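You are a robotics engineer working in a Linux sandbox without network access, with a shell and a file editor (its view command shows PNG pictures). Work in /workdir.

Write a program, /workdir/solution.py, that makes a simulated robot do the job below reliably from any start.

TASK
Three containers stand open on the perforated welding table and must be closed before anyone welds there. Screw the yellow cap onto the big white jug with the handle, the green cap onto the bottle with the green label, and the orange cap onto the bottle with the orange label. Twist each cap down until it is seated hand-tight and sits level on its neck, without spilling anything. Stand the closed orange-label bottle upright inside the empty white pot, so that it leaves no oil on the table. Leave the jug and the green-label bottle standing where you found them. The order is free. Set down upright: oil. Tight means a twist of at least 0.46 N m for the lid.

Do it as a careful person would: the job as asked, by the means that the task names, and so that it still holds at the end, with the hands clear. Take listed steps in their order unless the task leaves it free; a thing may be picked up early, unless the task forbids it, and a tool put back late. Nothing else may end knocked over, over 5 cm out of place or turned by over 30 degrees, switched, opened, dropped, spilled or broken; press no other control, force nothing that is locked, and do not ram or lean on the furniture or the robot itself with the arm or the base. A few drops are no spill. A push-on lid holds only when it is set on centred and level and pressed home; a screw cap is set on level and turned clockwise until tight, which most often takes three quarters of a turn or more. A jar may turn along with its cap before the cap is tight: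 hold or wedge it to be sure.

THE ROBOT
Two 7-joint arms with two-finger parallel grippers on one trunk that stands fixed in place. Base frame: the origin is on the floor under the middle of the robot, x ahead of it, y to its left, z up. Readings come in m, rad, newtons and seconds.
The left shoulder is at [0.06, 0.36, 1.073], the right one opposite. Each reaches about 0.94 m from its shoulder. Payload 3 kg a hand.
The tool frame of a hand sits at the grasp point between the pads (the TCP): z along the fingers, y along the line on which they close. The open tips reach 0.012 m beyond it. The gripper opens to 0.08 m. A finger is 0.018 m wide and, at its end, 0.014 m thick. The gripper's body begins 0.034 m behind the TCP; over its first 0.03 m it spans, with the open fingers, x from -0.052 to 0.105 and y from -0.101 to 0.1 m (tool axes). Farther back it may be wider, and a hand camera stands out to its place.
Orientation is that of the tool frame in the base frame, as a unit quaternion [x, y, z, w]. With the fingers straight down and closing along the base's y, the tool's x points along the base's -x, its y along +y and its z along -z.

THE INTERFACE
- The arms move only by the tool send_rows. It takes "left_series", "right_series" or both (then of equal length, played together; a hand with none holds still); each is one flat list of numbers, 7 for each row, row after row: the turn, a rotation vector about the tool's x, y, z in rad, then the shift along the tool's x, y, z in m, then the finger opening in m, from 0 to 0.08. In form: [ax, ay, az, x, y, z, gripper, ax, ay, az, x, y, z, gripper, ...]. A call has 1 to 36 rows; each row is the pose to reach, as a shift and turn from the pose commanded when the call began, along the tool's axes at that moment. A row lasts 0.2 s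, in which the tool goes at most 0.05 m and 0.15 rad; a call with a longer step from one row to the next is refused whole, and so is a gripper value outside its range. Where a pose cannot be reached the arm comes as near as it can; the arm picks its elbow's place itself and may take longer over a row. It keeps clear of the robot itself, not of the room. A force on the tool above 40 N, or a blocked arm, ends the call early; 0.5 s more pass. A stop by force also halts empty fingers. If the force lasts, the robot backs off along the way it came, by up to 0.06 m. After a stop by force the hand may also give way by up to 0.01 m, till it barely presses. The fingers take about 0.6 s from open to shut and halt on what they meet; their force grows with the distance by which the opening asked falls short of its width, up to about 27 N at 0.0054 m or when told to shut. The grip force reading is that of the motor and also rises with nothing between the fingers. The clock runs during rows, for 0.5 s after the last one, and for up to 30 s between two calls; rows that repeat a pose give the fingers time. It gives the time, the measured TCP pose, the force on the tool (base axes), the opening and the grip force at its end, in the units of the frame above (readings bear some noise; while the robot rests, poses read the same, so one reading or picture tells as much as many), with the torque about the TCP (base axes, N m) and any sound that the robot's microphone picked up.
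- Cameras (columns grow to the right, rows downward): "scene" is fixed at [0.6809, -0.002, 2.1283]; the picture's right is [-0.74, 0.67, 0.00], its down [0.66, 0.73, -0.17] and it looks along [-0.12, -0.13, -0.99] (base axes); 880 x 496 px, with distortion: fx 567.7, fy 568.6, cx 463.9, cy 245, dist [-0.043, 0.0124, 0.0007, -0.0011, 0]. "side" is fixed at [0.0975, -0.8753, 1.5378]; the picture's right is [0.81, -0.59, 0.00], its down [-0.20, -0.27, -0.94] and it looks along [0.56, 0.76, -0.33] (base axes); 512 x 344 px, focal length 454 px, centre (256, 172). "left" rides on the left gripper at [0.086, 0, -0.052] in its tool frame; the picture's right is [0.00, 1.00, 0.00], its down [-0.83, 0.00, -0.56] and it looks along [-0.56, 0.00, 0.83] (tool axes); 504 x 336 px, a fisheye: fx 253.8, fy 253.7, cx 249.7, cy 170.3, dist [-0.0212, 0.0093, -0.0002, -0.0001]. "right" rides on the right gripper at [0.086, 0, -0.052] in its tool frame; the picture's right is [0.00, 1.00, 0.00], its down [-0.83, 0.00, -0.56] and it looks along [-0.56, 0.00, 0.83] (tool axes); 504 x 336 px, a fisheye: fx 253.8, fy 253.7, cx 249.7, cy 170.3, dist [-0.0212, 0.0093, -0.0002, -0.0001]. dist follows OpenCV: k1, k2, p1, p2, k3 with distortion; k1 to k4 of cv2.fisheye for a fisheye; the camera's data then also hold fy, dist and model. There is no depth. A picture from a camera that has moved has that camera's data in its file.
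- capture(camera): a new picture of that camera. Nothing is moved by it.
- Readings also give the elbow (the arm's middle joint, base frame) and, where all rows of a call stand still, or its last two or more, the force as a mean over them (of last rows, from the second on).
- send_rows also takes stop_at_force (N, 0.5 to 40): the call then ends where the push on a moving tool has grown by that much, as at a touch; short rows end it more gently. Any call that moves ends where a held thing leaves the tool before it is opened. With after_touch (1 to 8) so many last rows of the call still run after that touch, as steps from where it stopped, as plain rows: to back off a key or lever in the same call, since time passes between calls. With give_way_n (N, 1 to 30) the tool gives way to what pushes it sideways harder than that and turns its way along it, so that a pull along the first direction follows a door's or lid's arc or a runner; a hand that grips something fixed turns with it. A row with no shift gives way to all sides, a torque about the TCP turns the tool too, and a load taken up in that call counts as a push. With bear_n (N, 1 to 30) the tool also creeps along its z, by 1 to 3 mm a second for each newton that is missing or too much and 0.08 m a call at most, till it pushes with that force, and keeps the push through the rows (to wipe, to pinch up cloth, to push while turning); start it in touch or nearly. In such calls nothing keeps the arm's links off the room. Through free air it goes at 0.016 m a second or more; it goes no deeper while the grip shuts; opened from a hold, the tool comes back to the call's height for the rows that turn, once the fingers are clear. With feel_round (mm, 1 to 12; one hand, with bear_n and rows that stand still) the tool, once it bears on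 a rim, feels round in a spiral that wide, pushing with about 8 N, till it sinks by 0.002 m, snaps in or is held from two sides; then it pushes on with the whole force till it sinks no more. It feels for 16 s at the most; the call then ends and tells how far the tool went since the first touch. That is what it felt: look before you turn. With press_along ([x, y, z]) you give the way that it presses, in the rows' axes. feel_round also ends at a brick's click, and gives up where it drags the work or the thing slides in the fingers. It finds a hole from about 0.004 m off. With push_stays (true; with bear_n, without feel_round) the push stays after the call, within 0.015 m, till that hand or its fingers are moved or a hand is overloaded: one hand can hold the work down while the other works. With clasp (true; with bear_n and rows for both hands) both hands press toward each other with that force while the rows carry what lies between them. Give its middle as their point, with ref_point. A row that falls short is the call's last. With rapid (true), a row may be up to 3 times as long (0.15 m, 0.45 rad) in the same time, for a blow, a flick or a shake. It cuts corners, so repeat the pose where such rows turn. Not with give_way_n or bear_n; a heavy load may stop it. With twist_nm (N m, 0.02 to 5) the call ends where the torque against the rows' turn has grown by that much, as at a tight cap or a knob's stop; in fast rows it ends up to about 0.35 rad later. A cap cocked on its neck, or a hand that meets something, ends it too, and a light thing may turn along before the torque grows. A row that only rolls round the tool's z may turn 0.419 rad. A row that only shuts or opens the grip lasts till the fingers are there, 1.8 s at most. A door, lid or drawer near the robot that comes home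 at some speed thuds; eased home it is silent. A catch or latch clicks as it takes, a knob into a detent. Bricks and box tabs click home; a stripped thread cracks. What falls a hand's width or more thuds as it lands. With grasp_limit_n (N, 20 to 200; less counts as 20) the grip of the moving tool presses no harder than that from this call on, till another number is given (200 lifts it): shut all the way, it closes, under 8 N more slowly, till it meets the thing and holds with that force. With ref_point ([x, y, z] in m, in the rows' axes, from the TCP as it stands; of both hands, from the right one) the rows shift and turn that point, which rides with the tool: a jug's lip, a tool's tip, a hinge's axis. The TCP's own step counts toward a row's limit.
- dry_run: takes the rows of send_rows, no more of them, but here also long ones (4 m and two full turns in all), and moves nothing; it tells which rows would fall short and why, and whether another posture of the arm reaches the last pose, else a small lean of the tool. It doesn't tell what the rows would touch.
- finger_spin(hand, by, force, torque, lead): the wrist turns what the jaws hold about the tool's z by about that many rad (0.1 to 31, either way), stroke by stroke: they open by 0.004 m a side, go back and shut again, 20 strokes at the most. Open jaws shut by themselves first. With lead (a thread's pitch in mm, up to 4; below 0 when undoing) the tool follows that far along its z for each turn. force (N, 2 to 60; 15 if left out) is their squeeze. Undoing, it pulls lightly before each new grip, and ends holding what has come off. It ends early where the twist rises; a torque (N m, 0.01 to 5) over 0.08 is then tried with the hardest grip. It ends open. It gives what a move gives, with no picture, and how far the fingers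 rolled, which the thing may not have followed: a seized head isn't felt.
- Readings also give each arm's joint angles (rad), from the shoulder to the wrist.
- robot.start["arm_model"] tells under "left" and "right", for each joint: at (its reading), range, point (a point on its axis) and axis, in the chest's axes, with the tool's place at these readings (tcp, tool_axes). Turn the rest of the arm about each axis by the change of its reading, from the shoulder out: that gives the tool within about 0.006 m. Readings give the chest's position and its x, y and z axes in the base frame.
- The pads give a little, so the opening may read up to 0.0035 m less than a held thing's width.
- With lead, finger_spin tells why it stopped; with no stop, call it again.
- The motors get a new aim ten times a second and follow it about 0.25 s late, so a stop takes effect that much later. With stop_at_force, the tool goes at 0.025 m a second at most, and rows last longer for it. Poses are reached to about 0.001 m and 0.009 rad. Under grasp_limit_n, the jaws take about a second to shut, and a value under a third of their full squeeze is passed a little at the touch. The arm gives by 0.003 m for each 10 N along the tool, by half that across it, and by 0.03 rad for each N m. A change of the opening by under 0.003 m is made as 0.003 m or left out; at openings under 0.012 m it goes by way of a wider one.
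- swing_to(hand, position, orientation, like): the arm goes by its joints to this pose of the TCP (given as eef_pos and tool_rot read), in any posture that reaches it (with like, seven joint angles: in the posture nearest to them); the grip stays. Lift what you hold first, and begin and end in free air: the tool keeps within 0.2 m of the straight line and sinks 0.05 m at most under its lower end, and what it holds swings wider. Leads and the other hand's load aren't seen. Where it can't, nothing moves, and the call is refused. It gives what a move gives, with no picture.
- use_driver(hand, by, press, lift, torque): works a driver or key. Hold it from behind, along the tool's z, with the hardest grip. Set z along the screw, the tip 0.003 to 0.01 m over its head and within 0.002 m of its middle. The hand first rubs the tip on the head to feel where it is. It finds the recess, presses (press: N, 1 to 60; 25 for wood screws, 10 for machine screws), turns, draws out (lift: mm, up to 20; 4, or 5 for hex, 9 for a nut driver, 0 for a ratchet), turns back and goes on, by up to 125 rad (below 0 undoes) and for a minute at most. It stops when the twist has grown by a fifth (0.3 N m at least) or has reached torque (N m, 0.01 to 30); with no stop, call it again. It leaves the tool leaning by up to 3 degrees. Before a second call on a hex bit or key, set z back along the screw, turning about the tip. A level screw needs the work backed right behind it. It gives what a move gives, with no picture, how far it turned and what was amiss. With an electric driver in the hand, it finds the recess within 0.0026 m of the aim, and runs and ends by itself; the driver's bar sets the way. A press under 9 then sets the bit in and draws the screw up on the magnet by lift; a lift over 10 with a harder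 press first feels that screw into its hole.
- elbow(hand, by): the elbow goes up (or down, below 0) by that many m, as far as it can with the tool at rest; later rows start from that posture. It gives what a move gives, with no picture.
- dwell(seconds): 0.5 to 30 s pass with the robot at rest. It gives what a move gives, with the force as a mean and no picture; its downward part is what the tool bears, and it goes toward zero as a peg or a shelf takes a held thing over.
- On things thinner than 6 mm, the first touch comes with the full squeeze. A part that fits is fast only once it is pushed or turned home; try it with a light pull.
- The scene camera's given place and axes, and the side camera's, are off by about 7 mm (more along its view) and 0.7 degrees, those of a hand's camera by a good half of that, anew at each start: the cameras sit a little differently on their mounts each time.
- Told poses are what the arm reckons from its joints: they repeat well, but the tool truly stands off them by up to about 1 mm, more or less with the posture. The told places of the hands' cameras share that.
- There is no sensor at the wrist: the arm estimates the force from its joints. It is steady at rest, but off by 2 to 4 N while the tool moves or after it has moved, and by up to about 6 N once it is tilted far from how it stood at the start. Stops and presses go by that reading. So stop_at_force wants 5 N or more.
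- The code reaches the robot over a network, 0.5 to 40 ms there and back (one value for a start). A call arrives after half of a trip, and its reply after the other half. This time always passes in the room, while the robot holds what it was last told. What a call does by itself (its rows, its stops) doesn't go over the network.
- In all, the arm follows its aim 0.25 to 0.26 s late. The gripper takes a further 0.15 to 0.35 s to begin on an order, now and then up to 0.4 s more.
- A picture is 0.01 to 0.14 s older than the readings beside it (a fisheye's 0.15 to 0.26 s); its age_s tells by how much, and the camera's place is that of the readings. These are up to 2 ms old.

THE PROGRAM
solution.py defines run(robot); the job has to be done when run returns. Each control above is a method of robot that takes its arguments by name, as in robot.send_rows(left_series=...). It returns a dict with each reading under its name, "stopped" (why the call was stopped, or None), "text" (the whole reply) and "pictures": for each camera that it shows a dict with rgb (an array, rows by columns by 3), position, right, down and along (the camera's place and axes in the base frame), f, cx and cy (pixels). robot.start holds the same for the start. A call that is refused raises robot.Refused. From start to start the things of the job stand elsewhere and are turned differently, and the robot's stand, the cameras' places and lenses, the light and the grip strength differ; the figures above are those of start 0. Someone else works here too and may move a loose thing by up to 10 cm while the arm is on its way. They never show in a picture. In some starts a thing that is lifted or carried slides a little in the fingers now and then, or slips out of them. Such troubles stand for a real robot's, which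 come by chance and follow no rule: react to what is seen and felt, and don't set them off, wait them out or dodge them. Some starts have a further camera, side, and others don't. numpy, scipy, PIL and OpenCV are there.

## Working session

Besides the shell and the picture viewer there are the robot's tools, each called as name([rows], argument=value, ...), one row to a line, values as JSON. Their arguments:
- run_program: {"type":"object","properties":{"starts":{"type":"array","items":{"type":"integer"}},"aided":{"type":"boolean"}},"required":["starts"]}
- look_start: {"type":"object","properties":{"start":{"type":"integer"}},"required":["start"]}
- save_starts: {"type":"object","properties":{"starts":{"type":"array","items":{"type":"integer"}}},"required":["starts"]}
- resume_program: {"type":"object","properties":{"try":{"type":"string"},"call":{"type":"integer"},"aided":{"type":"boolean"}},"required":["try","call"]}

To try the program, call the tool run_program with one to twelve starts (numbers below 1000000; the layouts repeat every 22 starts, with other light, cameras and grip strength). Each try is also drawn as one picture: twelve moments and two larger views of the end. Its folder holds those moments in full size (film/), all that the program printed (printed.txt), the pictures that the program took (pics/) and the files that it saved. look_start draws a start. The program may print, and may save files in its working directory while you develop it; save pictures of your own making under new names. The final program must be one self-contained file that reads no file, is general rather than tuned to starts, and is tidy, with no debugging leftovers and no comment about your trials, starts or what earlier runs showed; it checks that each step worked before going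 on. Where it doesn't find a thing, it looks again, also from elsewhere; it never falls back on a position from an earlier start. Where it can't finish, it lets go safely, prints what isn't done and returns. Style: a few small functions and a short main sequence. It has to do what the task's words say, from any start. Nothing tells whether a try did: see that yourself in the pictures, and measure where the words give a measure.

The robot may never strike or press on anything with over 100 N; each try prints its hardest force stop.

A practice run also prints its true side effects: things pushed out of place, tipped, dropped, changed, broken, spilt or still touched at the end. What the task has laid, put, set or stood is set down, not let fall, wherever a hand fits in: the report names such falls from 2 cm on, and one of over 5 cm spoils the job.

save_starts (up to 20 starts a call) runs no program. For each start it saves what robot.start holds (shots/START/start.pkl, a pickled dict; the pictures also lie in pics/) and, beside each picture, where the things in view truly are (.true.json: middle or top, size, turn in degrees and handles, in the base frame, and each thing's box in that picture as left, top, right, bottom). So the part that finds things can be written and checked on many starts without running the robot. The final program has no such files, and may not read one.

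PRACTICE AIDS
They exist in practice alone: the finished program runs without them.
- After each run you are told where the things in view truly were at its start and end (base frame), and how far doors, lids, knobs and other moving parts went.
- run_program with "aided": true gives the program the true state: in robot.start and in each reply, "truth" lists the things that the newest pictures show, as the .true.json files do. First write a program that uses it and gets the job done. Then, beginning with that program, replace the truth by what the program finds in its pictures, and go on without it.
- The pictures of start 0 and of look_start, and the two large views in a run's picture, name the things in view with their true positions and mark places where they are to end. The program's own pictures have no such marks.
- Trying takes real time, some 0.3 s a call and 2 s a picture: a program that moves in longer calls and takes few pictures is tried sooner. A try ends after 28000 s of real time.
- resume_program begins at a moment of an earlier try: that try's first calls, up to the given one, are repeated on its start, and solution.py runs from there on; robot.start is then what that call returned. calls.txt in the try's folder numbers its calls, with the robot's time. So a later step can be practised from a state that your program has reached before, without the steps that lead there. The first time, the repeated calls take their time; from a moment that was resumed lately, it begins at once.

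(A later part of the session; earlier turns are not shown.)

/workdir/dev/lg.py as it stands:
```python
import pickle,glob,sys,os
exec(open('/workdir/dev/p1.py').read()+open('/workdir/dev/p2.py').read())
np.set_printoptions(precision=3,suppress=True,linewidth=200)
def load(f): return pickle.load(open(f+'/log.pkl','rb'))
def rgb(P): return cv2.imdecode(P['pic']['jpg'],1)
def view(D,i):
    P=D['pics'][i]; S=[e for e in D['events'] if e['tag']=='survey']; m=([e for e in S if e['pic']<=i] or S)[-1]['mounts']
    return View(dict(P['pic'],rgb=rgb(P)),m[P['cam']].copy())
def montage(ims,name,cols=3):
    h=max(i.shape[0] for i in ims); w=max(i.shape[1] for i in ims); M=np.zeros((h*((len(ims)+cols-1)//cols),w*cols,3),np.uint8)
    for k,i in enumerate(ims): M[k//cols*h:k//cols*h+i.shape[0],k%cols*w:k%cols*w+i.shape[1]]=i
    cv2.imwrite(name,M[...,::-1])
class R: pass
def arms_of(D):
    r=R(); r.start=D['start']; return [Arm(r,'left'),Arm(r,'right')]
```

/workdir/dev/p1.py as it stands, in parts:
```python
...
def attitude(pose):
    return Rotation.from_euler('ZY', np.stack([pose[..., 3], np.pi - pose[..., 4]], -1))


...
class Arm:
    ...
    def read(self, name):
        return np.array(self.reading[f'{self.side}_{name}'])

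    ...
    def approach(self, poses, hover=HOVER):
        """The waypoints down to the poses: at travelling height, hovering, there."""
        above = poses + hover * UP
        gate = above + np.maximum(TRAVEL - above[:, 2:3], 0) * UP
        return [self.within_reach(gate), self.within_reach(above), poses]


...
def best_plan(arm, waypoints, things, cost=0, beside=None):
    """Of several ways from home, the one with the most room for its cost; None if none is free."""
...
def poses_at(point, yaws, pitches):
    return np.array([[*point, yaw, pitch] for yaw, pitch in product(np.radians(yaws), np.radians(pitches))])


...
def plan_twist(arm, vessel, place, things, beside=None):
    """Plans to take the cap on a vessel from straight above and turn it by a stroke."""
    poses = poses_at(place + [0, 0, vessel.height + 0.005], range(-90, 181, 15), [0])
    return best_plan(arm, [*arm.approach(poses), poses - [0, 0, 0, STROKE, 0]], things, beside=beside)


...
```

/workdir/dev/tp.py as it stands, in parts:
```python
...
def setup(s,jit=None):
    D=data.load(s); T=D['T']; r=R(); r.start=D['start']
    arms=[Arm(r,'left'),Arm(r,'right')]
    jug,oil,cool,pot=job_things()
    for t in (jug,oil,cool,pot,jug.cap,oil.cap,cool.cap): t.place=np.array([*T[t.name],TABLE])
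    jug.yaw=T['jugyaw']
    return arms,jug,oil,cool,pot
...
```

```bash
cd /workdir/dev; cat > a16.py <<'E'
import sys,time,data,numpy as np
exec(open('tp.py').read().split("if __name__")[0])
np.set_printoptions(precision=2,suppress=True,linewidth=200)
for s in map(int,sys.argv[1:]):
    arms,jug,oil,cool,pot=setup(s)
    things=[jug,oil,cool,pot,oil.cap,cool.cap]
    for v in (oil,cool):
        others=[t for t in things if t not in (v,v.cap)]
        for arm in arms:
            poses = poses_at(v.place + [0, 0, v.height - 0.1], range(-315, 316, 15), [-90])
            poses[:, :3] -= 0.007 * attitude(poses).as_matrix()[..., 2]
            out=[]
            for p in poses:
                gate, hover, _ = arm.approach(p[None], 0.17)
                pl=best_plan(arm,[gate + [0, 0, 0, 0, 0.8], hover, p[None]],others)
                if pl:
                    tw=plan_twist(arms[arm.sign>0],v,v.place,others,pl)
                    out.append(f'{np.degrees(p[3]):.0f}:q5={pl.posture[4]:.1f},q6={pl.posture[5]:.2f},m={pl.merit*1000:.0f}{"" if tw else " X"}')
            if out: print(s,v.name[:3],v.place[:2],arm.side,' | '.join(out),flush=True)
        things.remove(v.cap)
        if v is oil: v.place=pot.place.copy()
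E
(OMP_NUM_THREADS=1 timeout 560 python3 a16.py 0 1 2 3 4 5 6 7 8 9 10 > o1.txt &  OMP_NUM_THREADS=1 timeout 560 python3 a16.py 11 12 13 14 15 16 17 18 19 20 21 > o2.txt; wait); cat o1.txt o2.txt
```

```text
0 gre [ 0.65 -0.02] left -195:q5=-2.6,q6=0.91,m=11 | -180:q5=-2.3,q6=1.07,m=15 | -165:q5=-2.0,q6=1.28,m=17 | -150:q5=-1.8,q6=1.50,m=18 | -135:q5=-1.6,q6=1.72,m=18
0 gre [ 0.65 -0.02] right -75:q5=1.4,q6=1.47,m=2 | 135:q5=-1.6,q6=1.68,m=-4 | 150:q5=-1.8,q6=1.46,m=18 | 165:q5=-2.0,q6=1.25,m=17 | 180:q5=-2.4,q6=1.06,m=14
1 ora [ 0.73 -0.08] left -195:q5=-2.6,q6=0.74,m=5 | -180:q5=-2.2,q6=0.93,m=9 | -165:q5=-1.9,q6=1.15,m=9
1 ora [ 0.73 -0.08] right 135:q5=-1.6,q6=1.50,m=14 X | 150:q5=-1.9,q6=1.29,m=13 X | 165:q5=-2.2,q6=1.09,m=11 X | 180:q5=-2.5,q6=0.92,m=8 X
1 gre [0.58 0.22] left -180:q5=-2.7,q6=1.02,m=12 X | -165:q5=-2.3,q6=1.15,m=16 X | -150:q5=-2.0,q6=1.33,m=19 X | -135:q5=-1.7,q6=1.53,m=21 X | -120:q5=-1.5,q6=1.72,m=22 X | -105:q5=-1.3,q6=1.91,m=22 X | -90:q5=-1.2,q6=2.10,m=22 X | -75:q5=-1.0,q6=2.30,m=21 X | 120:q5=2.0,q6=1.31,m=11 X
1 gre [0.58 0.22] right 180:q5=-2.0,q6=1.23,m=15 | 195:q5=-2.3,q6=1.00,m=13 | 210:q5=-2.6,q6=0.79,m=9
2 gre [ 0.65 -0.05] left -195:q5=-2.6,q6=0.90,m=-9 | -180:q5=-2.2,q6=1.08,m=10 | -165:q5=-2.0,q6=1.29,m=17 | -150:q5=-1.7,q6=1.52,m=18
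2 gre [ 0.65 -0.05] right -90:q5=1.6,q6=1.34,m=20 | -75:q5=1.4,q6=1.52,m=21 | -60:q5=1.1,q6=1.73,m=20 | 165:q5=-2.1,q6=1.24,m=-3 | 180:q5=-2.4,q6=1.05,m=9
3 ora [ 0.61 -0.08] left -195:q5=-2.5,q6=1.01,m=-0 | -180:q5=-2.2,q6=1.19,m=11 | -165:q5=-1.9,q6=1.39,m=13 | -150:q5=-1.7,q6=1.61,m=14
3 ora [ 0.61 -0.08] right -105:q5=1.9,q6=1.26,m=15 | -90:q5=1.6,q6=1.42,m=17 | -75:q5=1.4,q6=1.58,m=18 | -60:q5=1.2,q6=1.77,m=18 | -45:q5=1.0,q6=1.99,m=14 | 150:q5=-1.8,q6=1.48,m=2 | 165:q5=-2.1,q6=1.29,m=11 | 180:q5=-2.4,q6=1.13,m=10
3 gre [0.71 0.04] left -150:q5=-1.8,q6=1.34,m=2 X | -135:q5=-1.6,q6=1.55,m=18 X | 90:q5=1.5,q6=1.25,m=19 X
3 gre [0.71 0.04] right 195:q5=-2.6,q6=0.77,m=-1
4 ora [ 0.65 -0.14] left -195:q5=-2.4,q6=0.90,m=7 | -180:q5=-2.1,q6=1.10,m=10 | -165:q5=-1.9,q6=1.32,m=11
4 ora [ 0.65 -0.14] right 135:q5=-1.7,q6=1.56,m=-4 X | 150:q5=-1.9,q6=1.37,m=14 X | 165:q5=-2.2,q6=1.19,m=12 X | 180:q5=-2.6,q6=1.05,m=9 X
4 gre [0.69 0.04] left -165:q5=-2.1,q6=1.17,m=12 X | -150:q5=-1.8,q6=1.38,m=18 X | -135:q5=-1.6,q6=1.59,m=18 X | 75:q5=1.3,q6=1.48,m=15 X
4 gre [0.69 0.04] right 195:q5=-2.6,q6=0.82,m=6
5 gre [ 0.59 -0.01] left -195:q5=-2.6,q6=0.99,m=12 | -180:q5=-2.2,q6=1.16,m=16 | -165:q5=-2.0,q6=1.37,m=18 | -150:q5=-1.7,q6=1.58,m=19 | -135:q5=-1.6,q6=1.80,m=19 | -120:q5=-1.4,q6=2.01,m=18
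5 gre [ 0.59 -0.01] right -90:q5=1.7,q6=1.30,m=20 | -75:q5=1.4,q6=1.47,m=21 | -60:q5=1.2,q6=1.66,m=21 | -45:q5=1.0,q6=1.87,m=20 | 135:q5=-1.6,q6=1.77,m=20 | 150:q5=-1.7,q6=1.56,m=19 | 165:q5=-2.0,q6=1.35,m=18 | 180:q5=-2.3,q6=1.15,m=15 | 195:q5=-2.6,q6=0.99,m=12
6 ora [ 0.73 -0.09] left -195:q5=-2.5,q6=0.74,m=2 | -180:q5=-2.2,q6=0.94,m=9
6 ora [ 0.73 -0.09] right -90:q5=1.5,q6=1.35,m=15 X | 150:q5=-1.9,q6=1.28,m=-1 X | 165:q5=-2.2,q6=1.09,m=8 X | 180:q5=-2.5,q6=0.93,m=8 X
6 gre [0.76 0.07] left -165:q5=-2.1,q6=1.02,m=11 X | -150:q5=-1.8,q6=1.23,m=17 X
6 gre [0.76 0.07] right 195:q5=-2.6,q6=0.64,m=5 X
7 ora [ 0.62 -0.16] left -180:q5=-2.1,q6=1.18,m=11 | -165:q5=-1.9,q6=1.40,m=12
7 ora [ 0.62 -0.16] right 150:q5=-1.9,q6=1.39,m=11 X | 165:q5=-2.2,q6=1.21,m=12 X | 180:q5=-2.6,q6=1.07,m=9 X
7 gre [0.44 0.08] left -180:q5=-2.1,q6=1.14,m=1 | -165:q5=-1.8,q6=1.38,m=20 | -150:q5=-1.5,q6=1.64,m=21 | -135:q5=-1.4,q6=1.86,m=22 | -120:q5=-1.2,q6=2.05,m=23 | -105:q5=-1.1,q6=2.23,m=23 X | -90:q5=-0.9,q6=2.39,m=22 X | -75:q5=-0.7,q6=2.54,m=22 X | -60:q5=-0.5,q6=2.66,m=22 X
7 gre [0.44 0.08] right -90:q5=2.1,q6=1.19,m=18 | -75:q5=1.7,q6=1.33,m=20 | -60:q5=1.4,q6=1.47,m=22 | -45:q5=1.2,q6=1.62,m=22 | -30:q5=1.0,q6=1.81,m=22 | -15:q5=0.8,q6=2.03,m=13 | 180:q5=-1.9,q6=1.42,m=2 | 195:q5=-2.2,q6=1.20,m=15 | 210:q5=-2.6,q6=1.03,m=12
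8 ora [ 0.66 -0.17] left -195:q5=-2.4,q6=0.87,m=7 | -180:q5=-2.1,q6=1.09,m=10
8 ora [ 0.66 -0.17] right 105:q5=-1.3,q6=1.91,m=13 X | 120:q5=-1.5,q6=1.71,m=13 X | 135:q5=-1.7,q6=1.51,m=16 X | 150:q5=-2.0,q6=1.33,m=14 X | 165:q5=-2.3,q6=1.16,m=12 X | 180:q5=-2.7,q6=1.02,m=8 X
8 gre [0.73 0.17] left -180:q5=-2.7,q6=0.87,m=11 X | -165:q5=-2.3,q6=1.02,m=15 X | -150:q5=-2.0,q6=1.20,m=17 X | -135:q5=-1.7,q6=1.40,m=19 X | -120:q5=-1.5,q6=1.61,m=19 X
9 gre [0.75 0.05] left -180:q5=-2.4,q6=0.85,m=12 X | -165:q5=-2.1,q6=1.04,m=15 X | -150:q5=-1.8,q6=1.26,m=17 X
9 gre [0.75 0.05] right 165:q5=-1.9,q6=1.08,m=15 X | 180:q5=-2.2,q6=0.86,m=13 X | 195:q5=-2.6,q6=0.67,m=8 X
10 ora [0.81 0.01] left -180:q5=-2.3,q6=0.71,m=-4 X
10 ora [0.81 0.01] right 180:q5=-2.3,q6=0.72,m=-4 X
10 gre [0.65 0.23] left -165:q5=-2.4,q6=1.09,m=15 X | -150:q5=-2.1,q6=1.26,m=18 X | -135:q5=-1.8,q6=1.45,m=20 X | -120:q5=-1.6,q6=1.64,m=21 X | -105:q5=-1.4,q6=1.84,m=21 X | -90:q5=-1.2,q6=2.04,m=-1 X | 90:q5=1.4,q6=1.66,m=18 X | 105:q5=1.7,q6=1.48,m=21 X | 120:q5=1.9,q6=1.30,m=19 X
10 gre [0.65 0.23] right 210:q5=-2.6,q6=0.65,m=7
11 ora [0.68 0.06] left -180:q5=-2.5,q6=1.02,m=1 | -165:q5=-2.1,q6=1.19,m=12 | -150:q5=-1.8,q6=1.39,m=14 | -135:q5=-1.6,q6=1.59,m=15 | -120:q5=-1.5,q6=1.80,m=13
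11 ora [0.68 0.06] right 150:q5=-1.7,q6=1.46,m=-4 | 165:q5=-2.0,q6=1.25,m=-2 | 180:q5=-2.2,q6=1.04,m=2 | 195:q5=-2.6,q6=0.86,m=7
11 gre [0.5  0.28] left -150:q5=-2.0,q6=1.27,m=19 X | -135:q5=-1.7,q6=1.47,m=21 X | -120:q5=-1.4,q6=1.68,m=23 X | -105:q5=-1.2,q6=1.86,m=24 X | -90:q5=-1.1,q6=2.03,m=24 X | -75:q5=-0.9,q6=2.18,m=21 X | 105:q5=1.5,q6=1.60,m=5 X | 120:q5=1.8,q6=1.43,m=20 X
11 gre [0.5  0.28] right 180:q5=-1.9,q6=1.39,m=14 | 195:q5=-2.2,q6=1.15,m=13 | 210:q5=-2.4,q6=0.92,m=11
12 ora [ 0.73 -0.09] left -195:q5=-2.5,q6=0.73,m=5 | -180:q5=-2.2,q6=0.93,m=9
12 ora [ 0.73 -0.09] right 135:q5=-1.7,q6=1.48,m=6 X | 150:q5=-1.9,q6=1.28,m=13 X | 165:q5=-2.2,q6=1.09,m=11 X | 180:q5=-2.5,q6=0.92,m=8 X
12 gre [0.8  0.14] left -150:q5=-1.9,q6=1.10,m=16 X
13 ora [0.61 0.06] left -180:q5=-2.4,q6=1.14,m=-3 | -165:q5=-2.1,q6=1.31,m=13 | -150:q5=-1.8,q6=1.50,m=15 | -135:q5=-1.6,q6=1.70,m=16 | -120:q5=-1.4,q6=1.90,m=16 | -105:q5=-1.3,q6=2.11,m=15 | 90:q5=1.6,q6=1.39,m=8 | 105:q5=1.9,q6=1.24,m=15
13 ora [0.61 0.06] right 135:q5=-1.5,q6=1.81,m=7 | 150:q5=-1.7,q6=1.60,m=-1 | 165:q5=-1.9,q6=1.39,m=-1 | 180:q5=-2.2,q6=1.18,m=-2 | 195:q5=-2.5,q6=1.01,m=8
13 gre [0.71 0.28] left -165:q5=-2.5,q6=0.98,m=13 X | -150:q5=-2.2,q6=1.13,m=17 X | -135:q5=-1.9,q6=1.31,m=19 X | -120:q5=-1.6,q6=1.51,m=20 X | -105:q5=-1.4,q6=1.71,m=20 X
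14 ora [ 0.56 -0.06] left -195:q5=-2.5,q6=1.09,m=1 | -180:q5=-2.2,q6=1.26,m=12 | -165:q5=-1.9,q6=1.46,m=14 | -150:q5=-1.7,q6=1.67,m=15 | -135:q5=-1.5,q6=1.88,m=14
14 ora [ 0.56 -0.06] right -105:q5=2.0,q6=1.26,m=15 | -90:q5=1.7,q6=1.41,m=17 | -75:q5=1.4,q6=1.56,m=18 | -60:q5=1.2,q6=1.73,m=19 | -45:q5=1.0,q6=1.92,m=18 | -30:q5=0.9,q6=2.14,m=16 | 150:q5=-1.8,q6=1.57,m=3 | 165:q5=-2.0,q6=1.37,m=6 | 180:q5=-2.3,q6=1.19,m=11 | 195:q5=-2.7,q6=1.06,m=8
14 gre [0.62 0.09] left -180:q5=-2.4,q6=1.07,m=14 | -165:q5=-2.1,q6=1.25,m=17 | -150:q5=-1.8,q6=1.45,m=19 | -135:q5=-1.6,q6=1.66,m=20 | -120:q5=-1.4,q6=1.87,m=20 | -105:q5=-1.3,q6=2.08,m=19
14 gre [0.62 0.09] right -75:q5=1.4,q6=1.24,m=19 | 150:q5=-1.7,q6=1.59,m=17 | 165:q5=-1.9,q6=1.36,m=17 | 180:q5=-2.2,q6=1.15,m=15 | 195:q5=-2.5,q6=0.95,m=12
15 gre [ 0.64 -0.03] left -180:q5=-2.3,q6=1.09,m=-4 | -165:q5=-2.0,q6=1.29,m=17 | -150:q5=-1.7,q6=1.51,m=18 | -135:q5=-1.6,q6=1.73,m=18 | 75:q5=1.4,q6=1.36,m=-3
15 gre [ 0.64 -0.03] right -90:q5=1.6,q6=1.29,m=20 | -75:q5=1.4,q6=1.48,m=21 | -60:q5=1.1,q6=1.69,m=20 | 165:q5=-2.0,q6=1.26,m=-2 | 180:q5=-2.4,q6=1.07,m=5
16 ora [ 0.68 -0.1 ] right 135:q5=-1.7,q6=1.57,m=2 X | 150:q5=-1.9,q6=1.37,m=1 X
16 gre [0.39 0.17] left -150:q5=-1.4,q6=1.46,m=22 | -135:q5=-1.2,q6=1.73,m=23 | -120:q5=-1.1,q6=1.94,m=24 X | -105:q5=-1.0,q6=2.11,m=24 X | -90:q5=-0.8,q6=2.24,m=25 X | -75:q5=-0.6,q6=2.35,m=10 X | 90:q5=1.5,q6=1.62,m=11
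16 gre [0.39 0.17] right -75:q5=1.9,q6=1.15,m=3 | 135:q5=-1.5,q6=2.24,m=16 X | 150:q5=-1.5,q6=2.02,m=18 X | 165:q5=-1.7,q6=1.80,m=18 | 180:q5=-1.9,q6=1.57,m=18 | 195:q5=-2.1,q6=1.34,m=16 | 210:q5=-2.4,q6=1.13,m=14
17 ora [ 0.65 -0.11] left -195:q5=-2.5,q6=0.91,m=8 | -180:q5=-2.2,q6=1.11,m=10 | -165:q5=-1.9,q6=1.32,m=12
17 ora [ 0.65 -0.11] right 120:q5=-1.5,q6=1.79,m=9 X | 135:q5=-1.7,q6=1.59,m=2 X | 150:q5=-1.9,q6=1.39,m=15 X | 165:q5=-2.2,q6=1.21,m=12 X | 180:q5=-2.5,q6=1.06,m=9 X
17 gre [0.65 0.14] left -180:q5=-2.6,q6=1.01,m=1 X | -165:q5=-2.2,q6=1.17,m=16 X | -150:q5=-1.9,q6=1.36,m=19 X | -135:q5=-1.7,q6=1.56,m=20 X | -120:q5=-1.5,q6=1.76,m=21 X | -105:q5=-1.3,q6=1.97,m=20 X
17 gre [0.65 0.14] right 180:q5=-2.1,q6=1.10,m=2 | 195:q5=-2.4,q6=0.89,m=12
18 ora [ 0.67 -0.08] left -195:q5=-2.6,q6=0.88,m=-0 | -180:q5=-2.2,q6=1.06,m=10 | -165:q5=-1.9,q6=1.28,m=12 | -150:q5=-1.7,q6=1.49,m=12
18 ora [ 0.67 -0.08] right 165:q5=-2.1,q6=1.20,m=5 X | 180:q5=-2.5,q6=1.04,m=9 X
18 gre [0.69 0.08] left -180:q5=-2.5,q6=0.98,m=13 X | -165:q5=-2.1,q6=1.15,m=16 X | -150:q5=-1.9,q6=1.35,m=18 X | -135:q5=-1.6,q6=1.56,m=19 X | -120:q5=-1.5,q6=1.78,m=19 X
18 gre [0.69 0.08] right 165:q5=-1.9,q6=1.23,m=16 | 180:q5=-2.2,q6=1.01,m=14 | 195:q5=-2.5,q6=0.82,m=11
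19 ora [ 0.68 -0.11] left -165:q5=-1.9,q6=1.26,m=-8
19 gre [0.61 0.02] left -195:q5=-2.7,q6=0.96,m=11 | -180:q5=-2.3,q6=1.11,m=15 | -165:q5=-2.0,q6=1.31,m=17 | -150:q5=-1.8,q6=1.52,m=19 | -135:q5=-1.6,q6=1.73,m=19 | -120:q5=-1.4,q6=1.94,m=19
19 gre [0.61 0.02] right -90:q5=1.7,q6=1.21,m=19 | -75:q5=1.4,q6=1.39,m=20 | -60:q5=1.2,q6=1.59,m=20 | 135:q5=-1.6,q6=1.77,m=13 | 150:q5=-1.7,q6=1.55,m=19 | 165:q5=-2.0,q6=1.34,m=17 | 180:q5=-2.3,q6=1.13,m=15 | 195:q5=-2.6,q6=0.96,m=12
20 ora [ 0.62 -0.01] left -180:q5=-2.3,q6=1.15,m=-6 | -165:q5=-2.0,q6=1.34,m=13 | -150:q5=-1.8,q6=1.54,m=14 | -135:q5=-1.6,q6=1.75,m=15 | 60:q5=1.2,q6=1.61,m=14 | 75:q5=1.4,q6=1.41,m=3
20 ora [ 0.62 -0.01] right 165:q5=-2.0,q6=1.33,m=12 | 180:q5=-2.3,q6=1.14,m=11 | 195:q5=-2.7,q6=1.00,m=7
20 gre [0.43 0.2 ] left -150:q5=-1.6,q6=1.40,m=21 | -135:q5=-1.4,q6=1.65,m=22 | -120:q5=-1.2,q6=1.86,m=24 | -105:q5=-1.1,q6=2.03,m=24 X | -90:q5=-0.9,q6=2.19,m=25 X | -75:q5=-0.7,q6=2.32,m=25 X | -60:q5=-0.6,q6=2.43,m=25 X | -45:q5=-0.4,q6=2.51,m=25 X | -30:q5=-0.1,q6=2.54,m=25 X | -15:q5=0.1,q6=2.51,m=25 X | 0:q5=0.4,q6=2.43,m=20 X
20 gre [0.43 0.2 ] right -60:q5=1.4,q6=1.19,m=19 | -45:q5=1.1,q6=1.37,m=20 | -30:q5=0.9,q6=1.61,m=18 | 150:q5=-1.6,q6=1.96,m=16 | 165:q5=-1.7,q6=1.74,m=17 | 180:q5=-1.9,q6=1.51,m=17 | 195:q5=-2.1,q6=1.28,m=15 | 210:q5=-2.5,q6=1.07,m=13
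21 ora [ 0.69 -0.09] left -165:q5=-1.9,q6=1.25,m=-2
21 gre [0.65 0.04] left -180:q5=-2.4,q6=1.05,m=14 | -165:q5=-2.1,q6=1.24,m=17 | -150:q5=-1.8,q6=1.45,m=19 | -135:q5=-1.6,q6=1.66,m=19 | -120:q5=-1.4,q6=1.88,m=19
21 gre [0.65 0.04] right -90:q5=1.6,q6=1.14,m=19 | -75:q5=1.3,q6=1.33,m=20 | 135:q5=-1.6,q6=1.72,m=17 | 150:q5=-1.7,q6=1.51,m=18 | 165:q5=-2.0,q6=1.29,m=17 | 180:q5=-2.3,q6=1.08,m=15 | 195:q5=-2.6,q6=0.90,m=11
```

```bash
cd /workdir/dev; cat > a17.py <<'E'
from lg import *
np.set_printoptions(precision=2,suppress=True,linewidth=200)
homes=[]
for f in sorted(glob.glob('/workdir/runs/03[6-9]_start*/log.pkl')):
    D=load(f[:-8])
    if 'events' not in D: continue
    E=D['events']
    for P in D['pics']:
        if P['cam'] in('left','right') and P['read']:
            s=P['cam']; p=np.array(P['read'][s+'_eef_pos'])
            if abs(p[0]-0.36)<.01 and abs(p[2]-1.4)<0.01: homes.append(P['read'][s+'_joint angles'])
    for i,e in enumerate(E):
        if e['tag']=='hold' and e['pic']+1<len(D['pics']):
            s=e['arm']; r0,r1=D['pics'][e['pic']]['read'],D['pics'][e['pic']+1]['read']
            # the last reading with that arm at home
            h=None
            for P in D['pics'][:e['pic']][::-1]:
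                if P['read'] and s+'_eef_pos' in P['read']:
                    p=np.array(P['read'][s+'_eef_pos'])
                    if abs(p[0]-0.36)<.01 and abs(p[2]-1.4)<0.01: h=np.array(P['read'][s+'_joint angles']); break
            print(f.split('/')[-2],e['name'][:3],s[0],'home q3',h[2] if h is not None else None,'look',np.array(r0[s+'_joint angles'])[[2,4,5]],'hold',np.array(r1[s+'_joint angles'])[[2,4,5]],r1[s+'_elbow'][2])
h=np.array(homes); print(len(h),np.histogram(h[:,2],bins=np.arange(-.35,.36,.05)))
E
OMP_NUM_THREADS=1 python3 a17.py
```

```text
036_start120 ora r home q3 -0.288 look [-0.29 -0.35  0.95] hold [-0.88 -1.93  0.56] 1.237
036_start121 ora r home q3 -0.08 look [ 0.15 -0.45  0.74] hold [-0.11 -2.59  0.86] 1.3189
036_start122 ora l home q3 -0.08 look [ 0.23 -0.69  1.07] hold [-0.14 -2.16  0.91] 1.271
036_start123 ora l home q3 -0.288 look [-0.16 -0.76  1.25] hold [-0.16 -1.72  1.38] 1.34
036_start124 ora l home q3 -0.079 look [ 0.29 -0.83  1.49] hold [ 0.21 -1.66  1.64] 1.3011
036_start125 ora l home q3 -0.075 look [ 0.26 -0.86  1.38] hold [ 0.02 -1.83  1.31] 1.2699
036_start126 ora r home q3 -0.044 look [ 0.14 -0.77  1.23] hold [ 0.09 -1.83  1.4 ] 1.323
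036_start127 ora l home q3 -0.08 look [ 0.24 -0.72  1.03] hold [ 0.04 -2.14  1.09] 1.301
036_start128 ora l home q3 -0.079 look [ 0.21 -0.67  0.98] hold [-0.03 -2.19  1.04] 1.3049
036_start129 ora l home q3 -0.021 look [ 0.32 -0.89  1.37] hold [ 0.03 -1.89  1.25] 1.2622
036_start130 ora l home q3 -0.075 look [0.18 0.7  1.75] hold [0.29 1.24 1.67] 1.2468
036_start131 ora l home q3 -0.075 look [ 0.23 -0.8   1.28] hold [-0.02 -1.89  1.21] 1.2742
037_start120 ora r home q3 -0.07 look [ 0.23 -0.67  1.02] hold [-0.13 -2.21  0.9 ] 1.276
037_start121 ora r home q3 0.031 look [ 0.35 -0.52  0.75] hold [ 0.13 -2.61  0.91] 1.318
037_start122 ora l home q3 -0.079 look [ 0.23 -0.69  1.08] hold [-0.14 -2.16  0.9 ] 1.2721
037_start123 ora l home q3 -0.284 look [-0.13 -0.76  1.49] hold [-0.17 -1.46  1.55] 1.3141
037_start124 ora l home q3 -0.077 look [ 0.29 -0.83  1.49] hold [ 0.21 -1.65  1.64] 1.3019
037_start125 ora l home q3 -0.077 look [ 0.27 -0.86  1.36] hold [ 0.03 -1.83  1.31] 1.2691
037_start126 ora r home q3 -0.044 look [-0.06 -0.73  1.22] hold [-0.13 -1.78  1.32] 1.322
037_start127 ora l home q3 -0.077 look [ 0.25 -0.83  1.32] hold [ 0.02 -1.86  1.28] 1.276
037_start128 ora l home q3 -0.077 look [ 0.19 -0.87  1.56] hold [-0.04 -1.64  1.44] 1.2491
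037_start129 ora l home q3 -0.019 look [ 0.32 -0.89  1.37] hold [ 0.03 -1.88  1.25] 1.2621
037_start130 ora l home q3 -0.077 look [ 0.22 -0.85  1.65] hold [ 0.09 -1.52  1.71] 1.275
037_start131 ora l home q3 -0.077 look [ 0.22 -0.81  1.28] hold [-0.03 -1.88  1.21] 1.272
038_start132 ora l home q3 -0.077 look [ 0.33 -0.68  1.01] hold [-0.14 -2.32  0.8 ] 1.2661
038_start132 gre l home q3 -0.225 look [-0.09 -0.72  1.36] hold [-0.24 -1.61  1.35] 1.298
038_start133 ora l home q3 -0.08 look [ 0.21 -0.67  1.02] hold [-0.17 -2.19  0.9 ] 1.2779
038_start133 gre r home q3 -0.077 look [ 0.35 -0.86  1.28] hold [ 0.07 -1.97  1.18] 1.2818
038_start134 ora l home q3 -0.077 look [ 0.34 -0.72  1.06] hold [-0.08 -2.28  0.84] 1.2631
038_start134 gre l home q3 -0.079 look [ 0.21 -0.84  1.46] hold [ 0.05 -1.69  1.47] 1.2859
038_start135 ora l home q3 -0.079 look [ 0.26 -0.86  1.52] hold [ 0.1  -1.66  1.56] 1.2781
038_start135 gre r home q3 -0.023 look [-0.24 -0.23  0.7 ] hold [-0.72 -2.59  0.65] 1.2999
038_start136 ora l home q3 -0.079 look [ 0.26 -0.58  0.85] hold [-0.05 -2.44  0.89] 1.3039
038_start136 gre r home q3 -0.077 look [ 0.13 -0.41  0.71] hold [-0.12 -2.62  0.82] 1.3282
038_start137 ora r home q3 -0.077 look [ 0.27 -0.74  1.05] hold [ 0.18 -2.08  1.21] 1.323
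038_start137 gre l home q3 -0.298 look [-0.23 -0.7   1.59] hold [-0.31 -1.33  1.58] 1.2911
038_start138 ora l home q3 -0.077 look [ 0.23 -0.69  1.06] hold [-0.13 -2.16  0.92] 1.2731
038_start139 ora l home q3 -0.079 look [ 0.3  -0.79  1.13] hold [ 0.07 -2.05  1.15] 1.2899
038_start139 gre r home q3 -0.239 look [0.35 0.72 1.66] hold [0.33 1.24 1.68] 1.314
038_start140 ora l home q3 -0.08 look [ 0.28 -0.79  1.19] hold [-0.05 -2.04  1.05] 1.2669
038_start140 gre r home q3 -0.29 look [-0.16 -0.29  0.97] hold [-1.5  -1.77  0.01] 1.119
038_start141 ora l home q3 -0.079 look [ 0.28 -0.54  0.99] hold [-0.3  -2.46  0.65] 1.2517
038_start141 gre r home q3 -0.079 look [ 0.17 -0.76  1.3 ] hold [-0.15 -1.86  1.07] 1.262
038_start142 ora r home q3 -0.134 look [ 0.1  -0.59  1.  ] hold [-0.32 -2.15  0.83] 1.2739
038_start142 gre r home q3 -0.08 look [ 0.35 -0.74  1.12] hold [-0.09 -2.23  0.83] 1.265
038_start147 ora l home q3 -0.077 look [ 0.27 -0.86  1.38] hold [ 0.03 -1.83  1.31] 1.2692
038_start147 gre l home q3 -0.077 look [ 0.21 -0.82  1.41] hold [ 0.08 -1.72  1.48] 1.301
039_start133 ora l home q3 -0.08 look [ 0.21 -0.78  1.22] hold [-0.04 -1.95  1.16] 1.2781
039_start133 gre r home q3 -0.236 look [-0.07 -0.34  0.89] hold [-0.82 -2.3   0.49] 1.2461
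039_start135 ora l home q3 -0.237 look [-0.01 -0.69  1.12] hold [-0.13 -1.92  1.18] 1.3069
039_start135 gre l home q3 -0.129 look [ 0.24 -0.8   1.36] hold [ 0.13 -1.71  1.51] 1.3209
039_start138 ora l home q3 -0.079 look [ 0.23 -0.81  1.27] hold [ 0.01 -1.89  1.25] 1.2839
039_start138 gre r home q3 -0.258 look [-0.16  0.84  1.73] hold [-0.07  1.5   1.72] 1.2689
039_start141 ora l home q3 -0.229 look [-0.07 -0.66  1.22] hold [-0.32 -1.75  1.13] 1.279
039_start141 gre l home q3 -0.243 look [-0.15  0.85  1.63] hold [-0.01  1.58  1.57] 1.2609
039_start150 ora l home q3 -0.272 look [-0.2  -0.69  1.62] hold [-0.32 -1.32  1.54] 1.2649
039_start150 gre r home q3 -0.222 look [-0.1  -0.64  1.09] hold [-0.26 -1.9   1.09] 1.307
039_start151 ora l home q3 -0.248 look [-0.   -0.58  0.99] hold [-0.3  -2.1   0.92] 1.287
039_start151 gre l home q3 -0.079 look [0.35 0.67 1.33] hold [0.4  1.55 1.32] 1.3098
039_start152 gre r home q3 -0.077 look [0.48 0.7  1.11] hold [0.45 1.82 1.17] 1.341
039_start152 ora l home q3 -0.079 look [ 0.21 -0.85  1.65] hold [ 0.09 -1.52  1.7 ] 1.2731
039_start153 ora l home q3 -0.079 look [ 0.3  -0.86  1.37] hold [ 0.1  -1.83  1.38] 1.281
039_start153 gre l home q3 -0.14 look [0.16 0.73 1.21] hold [0.16 1.77 1.32] 1.3359
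039_start154 ora l home q3 -0.079 look [ 0.36 -0.74  1.  ] hold [ 0.1  -2.23  1.07] 1.3039
039_start154 gre l home q3 -0.222 look [ 0.   -0.76  1.4 ] hold [-0.12 -1.62  1.44] 1.306
039_start156 ora l home q3 -0.079 look [ 0.34 -0.71  1.05] hold [-0.08 -2.3   0.83] 1.265
039_start156 gre l home q3 -0.077 look [ 0.22 -0.84  1.46] hold [ 0.05 -1.69  1.48] 1.2861
039_start158 gre r home q3 -0.079 look [ 0.29 -0.83  1.35] hold [ 0.19 -1.77  1.49] 1.3129
039_start158 ora l home q3 -0.08 look [ 0.28 -0.89  1.58] hold [ 0.1  -1.64  1.58] 1.2681
039_start159 ora l home q3 -0.216 look [-0.01 -0.64  0.96] hold [-0.13 -2.12  1.07] 1.317
039_start159 gre l home q3 -0.079 look [ 0.34 -0.81  1.54] hold [ 0.32 -1.59  1.76] 1.319
386 (array([  0,  23,  63,  27,  22, 154,  50,  34,  10,   3,   0,   0,   0,   0]), array([-0.35, -0.3 , -0.25, -0.2 , -0.15, -0.1 , -0.05, -0.  ,  0.05,  0.1 ,  0.15,  0.2 ,  0.25,  0.3 ,  0.35]))
```

```bash
cd /workdir/runs; for d in 040_start*; do echo "== $d $(tail -1 $d/calls.txt)"; cat $d/printed.txt | cut -c1-200; done; ls 040_start200/pics | wc -l; ls 040_start200/film
```

```text
== 040_start200 699 785.9 s send_rows
The jug is closed with 0.69 N m.
Setback: the right arm did not get through: stopped in row 2 (right hand): the held thing left the tool; the commanded pose is now the measured one
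The green-label bottle is closed with 0.73 N m.
Setback: the orange-label bottle did not come down all the way
The orange-label bottle is closed with 0.72 N m.
== 040_start201 495 595.6 s send_rows
The jug is closed with 0.66 N m.
The orange-label bottle is closed with 0.61 N m.
The green-label bottle is closed with 0.72 N m.
== 040_start202 492 592.2 s send_rows
The jug is closed with 0.64 N m.
The orange-label bottle is closed with 0.73 N m.
The green-label bottle is closed with 0.64 N m.
== 040_start203 550 624.2 s send_rows
The jug is closed with 0.71 N m.
The orange-label bottle is closed with 0.69 N m.
The green-label bottle is closed with 0.65 N m.
== 040_start204 547 653.9 s send_rows
The jug is closed with 0.66 N m.
The orange-label bottle is closed with 0.71 N m.
The green-label bottle is closed with 0.66 N m.
== 040_start205 504 592.2 s send_rows
The jug is closed with 0.69 N m.
The orange-label bottle is closed with 0.72 N m.
The green-label bottle is closed with 0.71 N m.
== 040_start206 543 640.6 s send_rows
The jug is closed with 0.60 N m.
The orange-label bottle is closed with 0.79 N m.
The green-label bottle is closed with 0.64 N m.
== 040_start207 760 919.0 s send_rows
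The jug is closed with 0.68 N m.
Setback: the right arm did not get through: stopped in row 6 (right hand): the held thing left the tool; the commanded pose is now the measured one
Setback: the left arm did not get through: stopped in row 4 (left hand): the held thing left the tool; the commanded pose is now the measured one
Setback: the left arm did not get through: stopped in row 2 (left hand): the arm was blocked (forearm on something outside); the commanded pose is now the measured one
Setback: the left arm did not get through: stopped in row 6 (left hand): the held thing left the tool; the commanded pose is now the measured one
The orange-label bottle is closed with 0.72 N m.
The green-label bottle is closed with 0.68 N m.
== 040_start208 597 707.2 s send_rows
The jug is closed with 0.66 N m.
Setback: the left arm did not get through: stopped in row 5 (left hand): the held thing left the tool; the commanded pose is now the measured one
The green-label bottle is closed with 0.64 N m.
The orange-label bottle is closed with 0.61 N m.
== 040_start209 578 644.0 s send_rows
The jug is closed with 0.65 N m.
The orange-label bottle is closed with 0.62 N m.
The green-label bottle is closed with 0.64 N m.
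== 040_start210 543 636.4 s send_rows
The jug is closed with 0.61 N m.
The orange-label bottle is closed with 0.73 N m.
The green-label bottle is closed with 0.76 N m.
== 040_start211 567 651.4 s send_rows
The jug is closed with 0.65 N m.
The orange-label bottle is closed with 0.73 N m.
The green-label bottle is closed with 0.61 N m.
152
00_0s.png
01_30s.png
02_70s.png
03_105s.png
04_146s.png
05_199s.png
06_311s.png
07_425s.png
08_529s.png
09_620s.png
10_725s.png
11_786s.png
```

View /workdir/runs/040_start200/film.png

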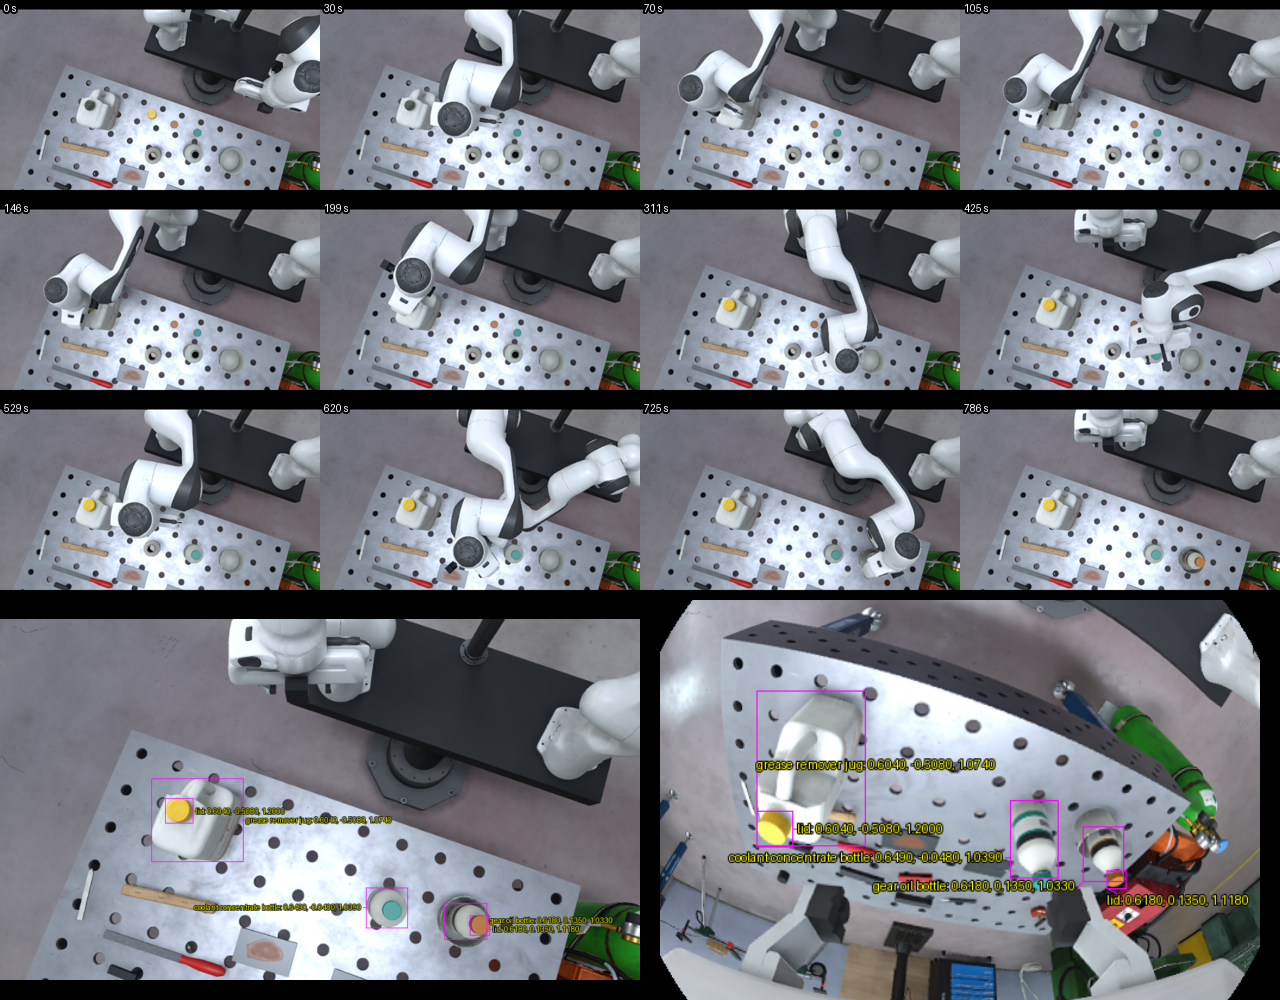

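```bash
cd /workdir/runs/040_start200; awk '$2>480 && $2<600' calls.txt | awk '{printf "%s:%s:%s  ", $1,$2,$4} END{print ""}'; ls pics | sed -n 1,152p | tr '\n' ' ' | cut -c1-3000
```

```text
439:480.2:send_rows  440:481.2:dwell  441:481.2:capture  442:482.0:send_rows  443:483.7:send_rows  444:484.8:send_rows  445:485.5:send_rows  446:486.2:send_rows  447:486.9:send_rows  448:487.9:dwell  449:489.1:send_rows  450:490.2:dwell  451:490.9:send_rows  452:491.9:dwell  453:492.6:send_rows  454:493.5:send_rows  455:494.3:send_rows  456:495.3:dwell  457:496.4:send_rows  458:497.6:send_rows  459:498.4:send_rows  460:499.2:send_rows  461:500.3:send_rows  462:502.6:send_rows  463:502.6:capture  464:503.8:dwell  465:503.8:capture  466:506.1:send_rows  467:507.1:dwell  468:507.1:capture  469:509.7:send_rows  470:510.7:dwell  471:510.7:capture  472:513.8:send_rows  473:514.8:dwell  474:514.8:capture  475:518.7:send_rows  476:521.1:swing_to  477:522.1:dwell  478:522.1:capture  479:524.6:send_rows  480:525.6:dwell  481:525.6:capture  482:528.2:send_rows  483:529.2:dwell  484:529.2:capture  485:532.2:send_rows  486:533.2:dwell  487:533.2:capture  488:536.6:send_rows  489:538.9:swing_to  490:544.3:dry_run  491:544.4:dry_run  492:545.2:dry_run  493:545.4:dry_run  494:546.1:dry_run  495:546.2:dry_run  496:547.0:dry_run  497:547.1:dry_run  498:547.7:dry_run  499:547.8:dry_run  500:548.5:dry_run  501:548.6:dry_run  502:549.1:dry_run  503:549.2:dry_run  504:549.3:dry_run  505:549.4:dry_run  506:549.6:dry_run  507:550.2:dry_run  508:550.4:dry_run  509:550.9:dry_run  510:553.2:send_rows  511:554.4:send_rows  512:555.4:dwell  513:555.4:capture  514:556.2:send_rows  515:557.8:send_rows  516:559.6:send_rows  517:560.4:send_rows  518:561.3:send_rows  519:562.0:send_rows  520:563.0:dwell  521:564.6:send_rows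  522:565.7:send_rows  523:566.7:dwell  524:567.5:send_rows  525:568.2:send_rows  526:569.4:send_rows  527:571.7:send_rows  528:572.3:dry_run  529:575.0:send_rows  530:577.0:send_rows  531:578.0:dwell  532:578.0:capture  533:579.6:send_rows  534:581.2:send_rows  535:582.8:send_rows  536:584.7:send_rows  537:585.6:send_rows  538:586.5:send_rows  539:587.5:dwell  540:587.5:capture  541:588.4:send_rows  542:589.1:send_rows  543:590.1:dwell  544:592.1:send_rows  545:593.2:send_rows  546:594.2:dwell  547:595.1:send_rows  548:595.8:send_rows  549:596.9:send_rows  550:599.3:send_rows  
000_left.json 000_left.png 000_right.json 000_right.png 000_scene.json 000_scene.png 000_side.json 000_side.png 006_scene.json 006_scene.png 008_left.json 008_left.png 011_left.json 011_left.png 015_left.json 015_left.png 019_left.json 019_left.png 024_right.json 024_right.png 027_right.json 027_right.png 031_right.json 031_right.png 034_right.json 034_right.png 046_right.json 046_right.png 055_right.json 055_right.png 064_right.json 064_right.png 074_right.json 074_right.png 083_right.json 083_right.png 100_right.json 100_right.png 188_scene.json 188_scene.png 190_left.json 190_left.png 193_left.json 193_left.png 196_left.json 196_left.png 200_left.json 200_left.png 204_right.json 204_right.png 208_right.json 208_right.png 211_right.json 211_right.png 214_right.json 214_right.png 254_right.json 254_right.png 267_scene.json 267_scene.png 269_left.json 269_left.png 272_left.json 272_left.png 275_left.json 275_left.png 278_left.json 278_left.png 283_right.json 283_right.png 286_right.json 286_right.png 289_right.json 289_right.png 293_right.json 293_right.png 310_right.json 310_right.png 318_right.json 318_right.png 332_left.json 332_left.png 343_right.json 343_right.png 435_scene.json 435_scene.png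 437_left.json 437_left.png 440_left.json 440_left.png 443_left.json 443_left.png 446_left.json 446_left.png 450_right.json 450_right.png 453_right.json 453_right.png 457_right.json 457_right.png 460_right.json 460_right.png 483_right.json 483_right.png 506_scene.json 506_scene.png 508_left.json 508_left.png 511_left.json 511_left.png 514_left.json 514_left.png 517_left.json 517_left.png 521_right.json 521_right.png 524_right.json 524_right.png 528_right.json 528_right.png 531_right.json 531_right.png 557_right.json 557_right.png 577_right.json 577_right.png 586_right.json 586_right.png 600_left.json 600_left.png 610_right.json 610_right.png 698_right.json 698_right.png 719_scene.json 719_scene.png 721_left.json 721_left.png 724_left.json 724_left.png 727_left.json 727_left.png 730_left.json 730_left.png 734_right.json 734_right.png 737_right.json 737_right.png 740_right.json 740_right.png 743_right.json 743_right.png 
```

```bash
cd /workdir; cat > solution.py <<'E'
def run(robot):
    print(robot.start['text'][:900])
    r=robot.dwell(seconds=1)
    print({k:v for k,v in r.items() if k.startswith('right')})
E
```

```text
(no output)
```

resume_program(try="040_start200", call=449, aided=true)

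```text
start 200: the program ran to its end; ended at 491 s after 1 calls; force stops 0; side effects: way oil is still touched; picture: runs/043_start200/film.png
truly, at the start (base frame, m): grease remover jug middle [0.604, -0.509, 1.074], turned -176.0 degrees; coolant concentrate bottle middle [0.648, -0.05, 1.039], turned 144.0 degrees; gear oil bottle middle [0.715, -0.214, 1.029], turned 180.0 degrees; drip pot top [0.622, 0.135, 0.944], turned 173.0 degrees
truly, at the end (base frame, m): grease remover jug middle [0.604, -0.508, 1.074], turned 179.0 degrees; coolant concentrate bottle middle [0.649, -0.048, 1.039], turned 136.0 degrees; gear oil bottle middle [0.672, -0.214, 1.03], turned 173.0 degrees; drip pot top [0.622, 0.135, 0.944], turned 173.0 degrees; lid middle [0.649, -0.048, 1.133], turned -8.0 degrees; lid middle [0.55, -0.17, 0.948], turned -90.0 degrees; steel plate middle [0.846, -0.278, 0.944], turned -86.0 degrees; tacked weld coupon middle [0.866, -0.048, 0.943], turned -90.0 degrees; lid middle [0.604, -0.508, 1.2], turned -3.0 degrees; welding magnet middle [1.008, -0.217, 0.948], turned -70.0 degrees; drip pot middle [0.622, 0.135, 0.975], turned 173.0 degrees; hand file middle [0.928, -0.504, 0.949], turned -87.0 degrees; steel wire brush middle [0.804, -0.533, 0.959], turned -82.0 degrees
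time_s: 489.1
left_eef_pos: [0.3603, 0.33, 1.4]
left_tool_rot: [0.172, 0.983, -0.01, 0.058]
left_contact_force: [0.4, -0.4, 0.0]
left_wrist_torque: [-0.15, -0.05, 0.11]
left_gripper_width: 0.08
left_grasp_force: 0.0
left_joint angles: [0.234, -0.677, -0.077, 1.848, -0.028, 1.85, -0.187]
left_elbow: [-0.0689, 0.397, 1.371]
right_eef_pos: [0.6729, -0.2118, 1.1269]
right_tool_rot: [-0.085, 0.996, 0.002, 0.001]
right_contact_force: [2.3, -0.1, -1.0]
right_wrist_torque: [-0.09, 0.32, 0.03]
right_gripper_width: 0.0308
right_grasp_force: 36.9
right_joint angles: [0.494, 0.232, -0.29, 1.632, 0.073, 1.285, 0.019]
right_elbow: [0.2027, -0.3099, 1.362]
right joints allow a turn about the tool's z of: [2.094, -3.665]
chest position: [0.0002, -0.0001, 1.0731]
chest axes: [[1.0, 0.0, -0.0001], [0.0, 1.0, 0.0], [0.0001, 0.0, 1.0]]
stopped in row 3 (right hand): the force on the tool changed by as much 
{'right_eef_pos': [0.6728, -0.211, 1.1268], 'right_tool_rot': [-0.086, 0.996, 0.002, 0.001], 'right_contact_force': [1.9, -0.2, -3.2], 'right_mean force': [1.99, -0.28, -2.94], 'right_wrist_torque': [0.01, 0.27, -0.02], 'right_gripper_width': 0.0308, 'right_grasp_force': 36.5, 'right_joint angles': [0.496, 0.232, -0.29, 1.634, 0.073, 1.285, 0.021], 'right_elbow': [0.2027, -0.3099, 1.362]}
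```

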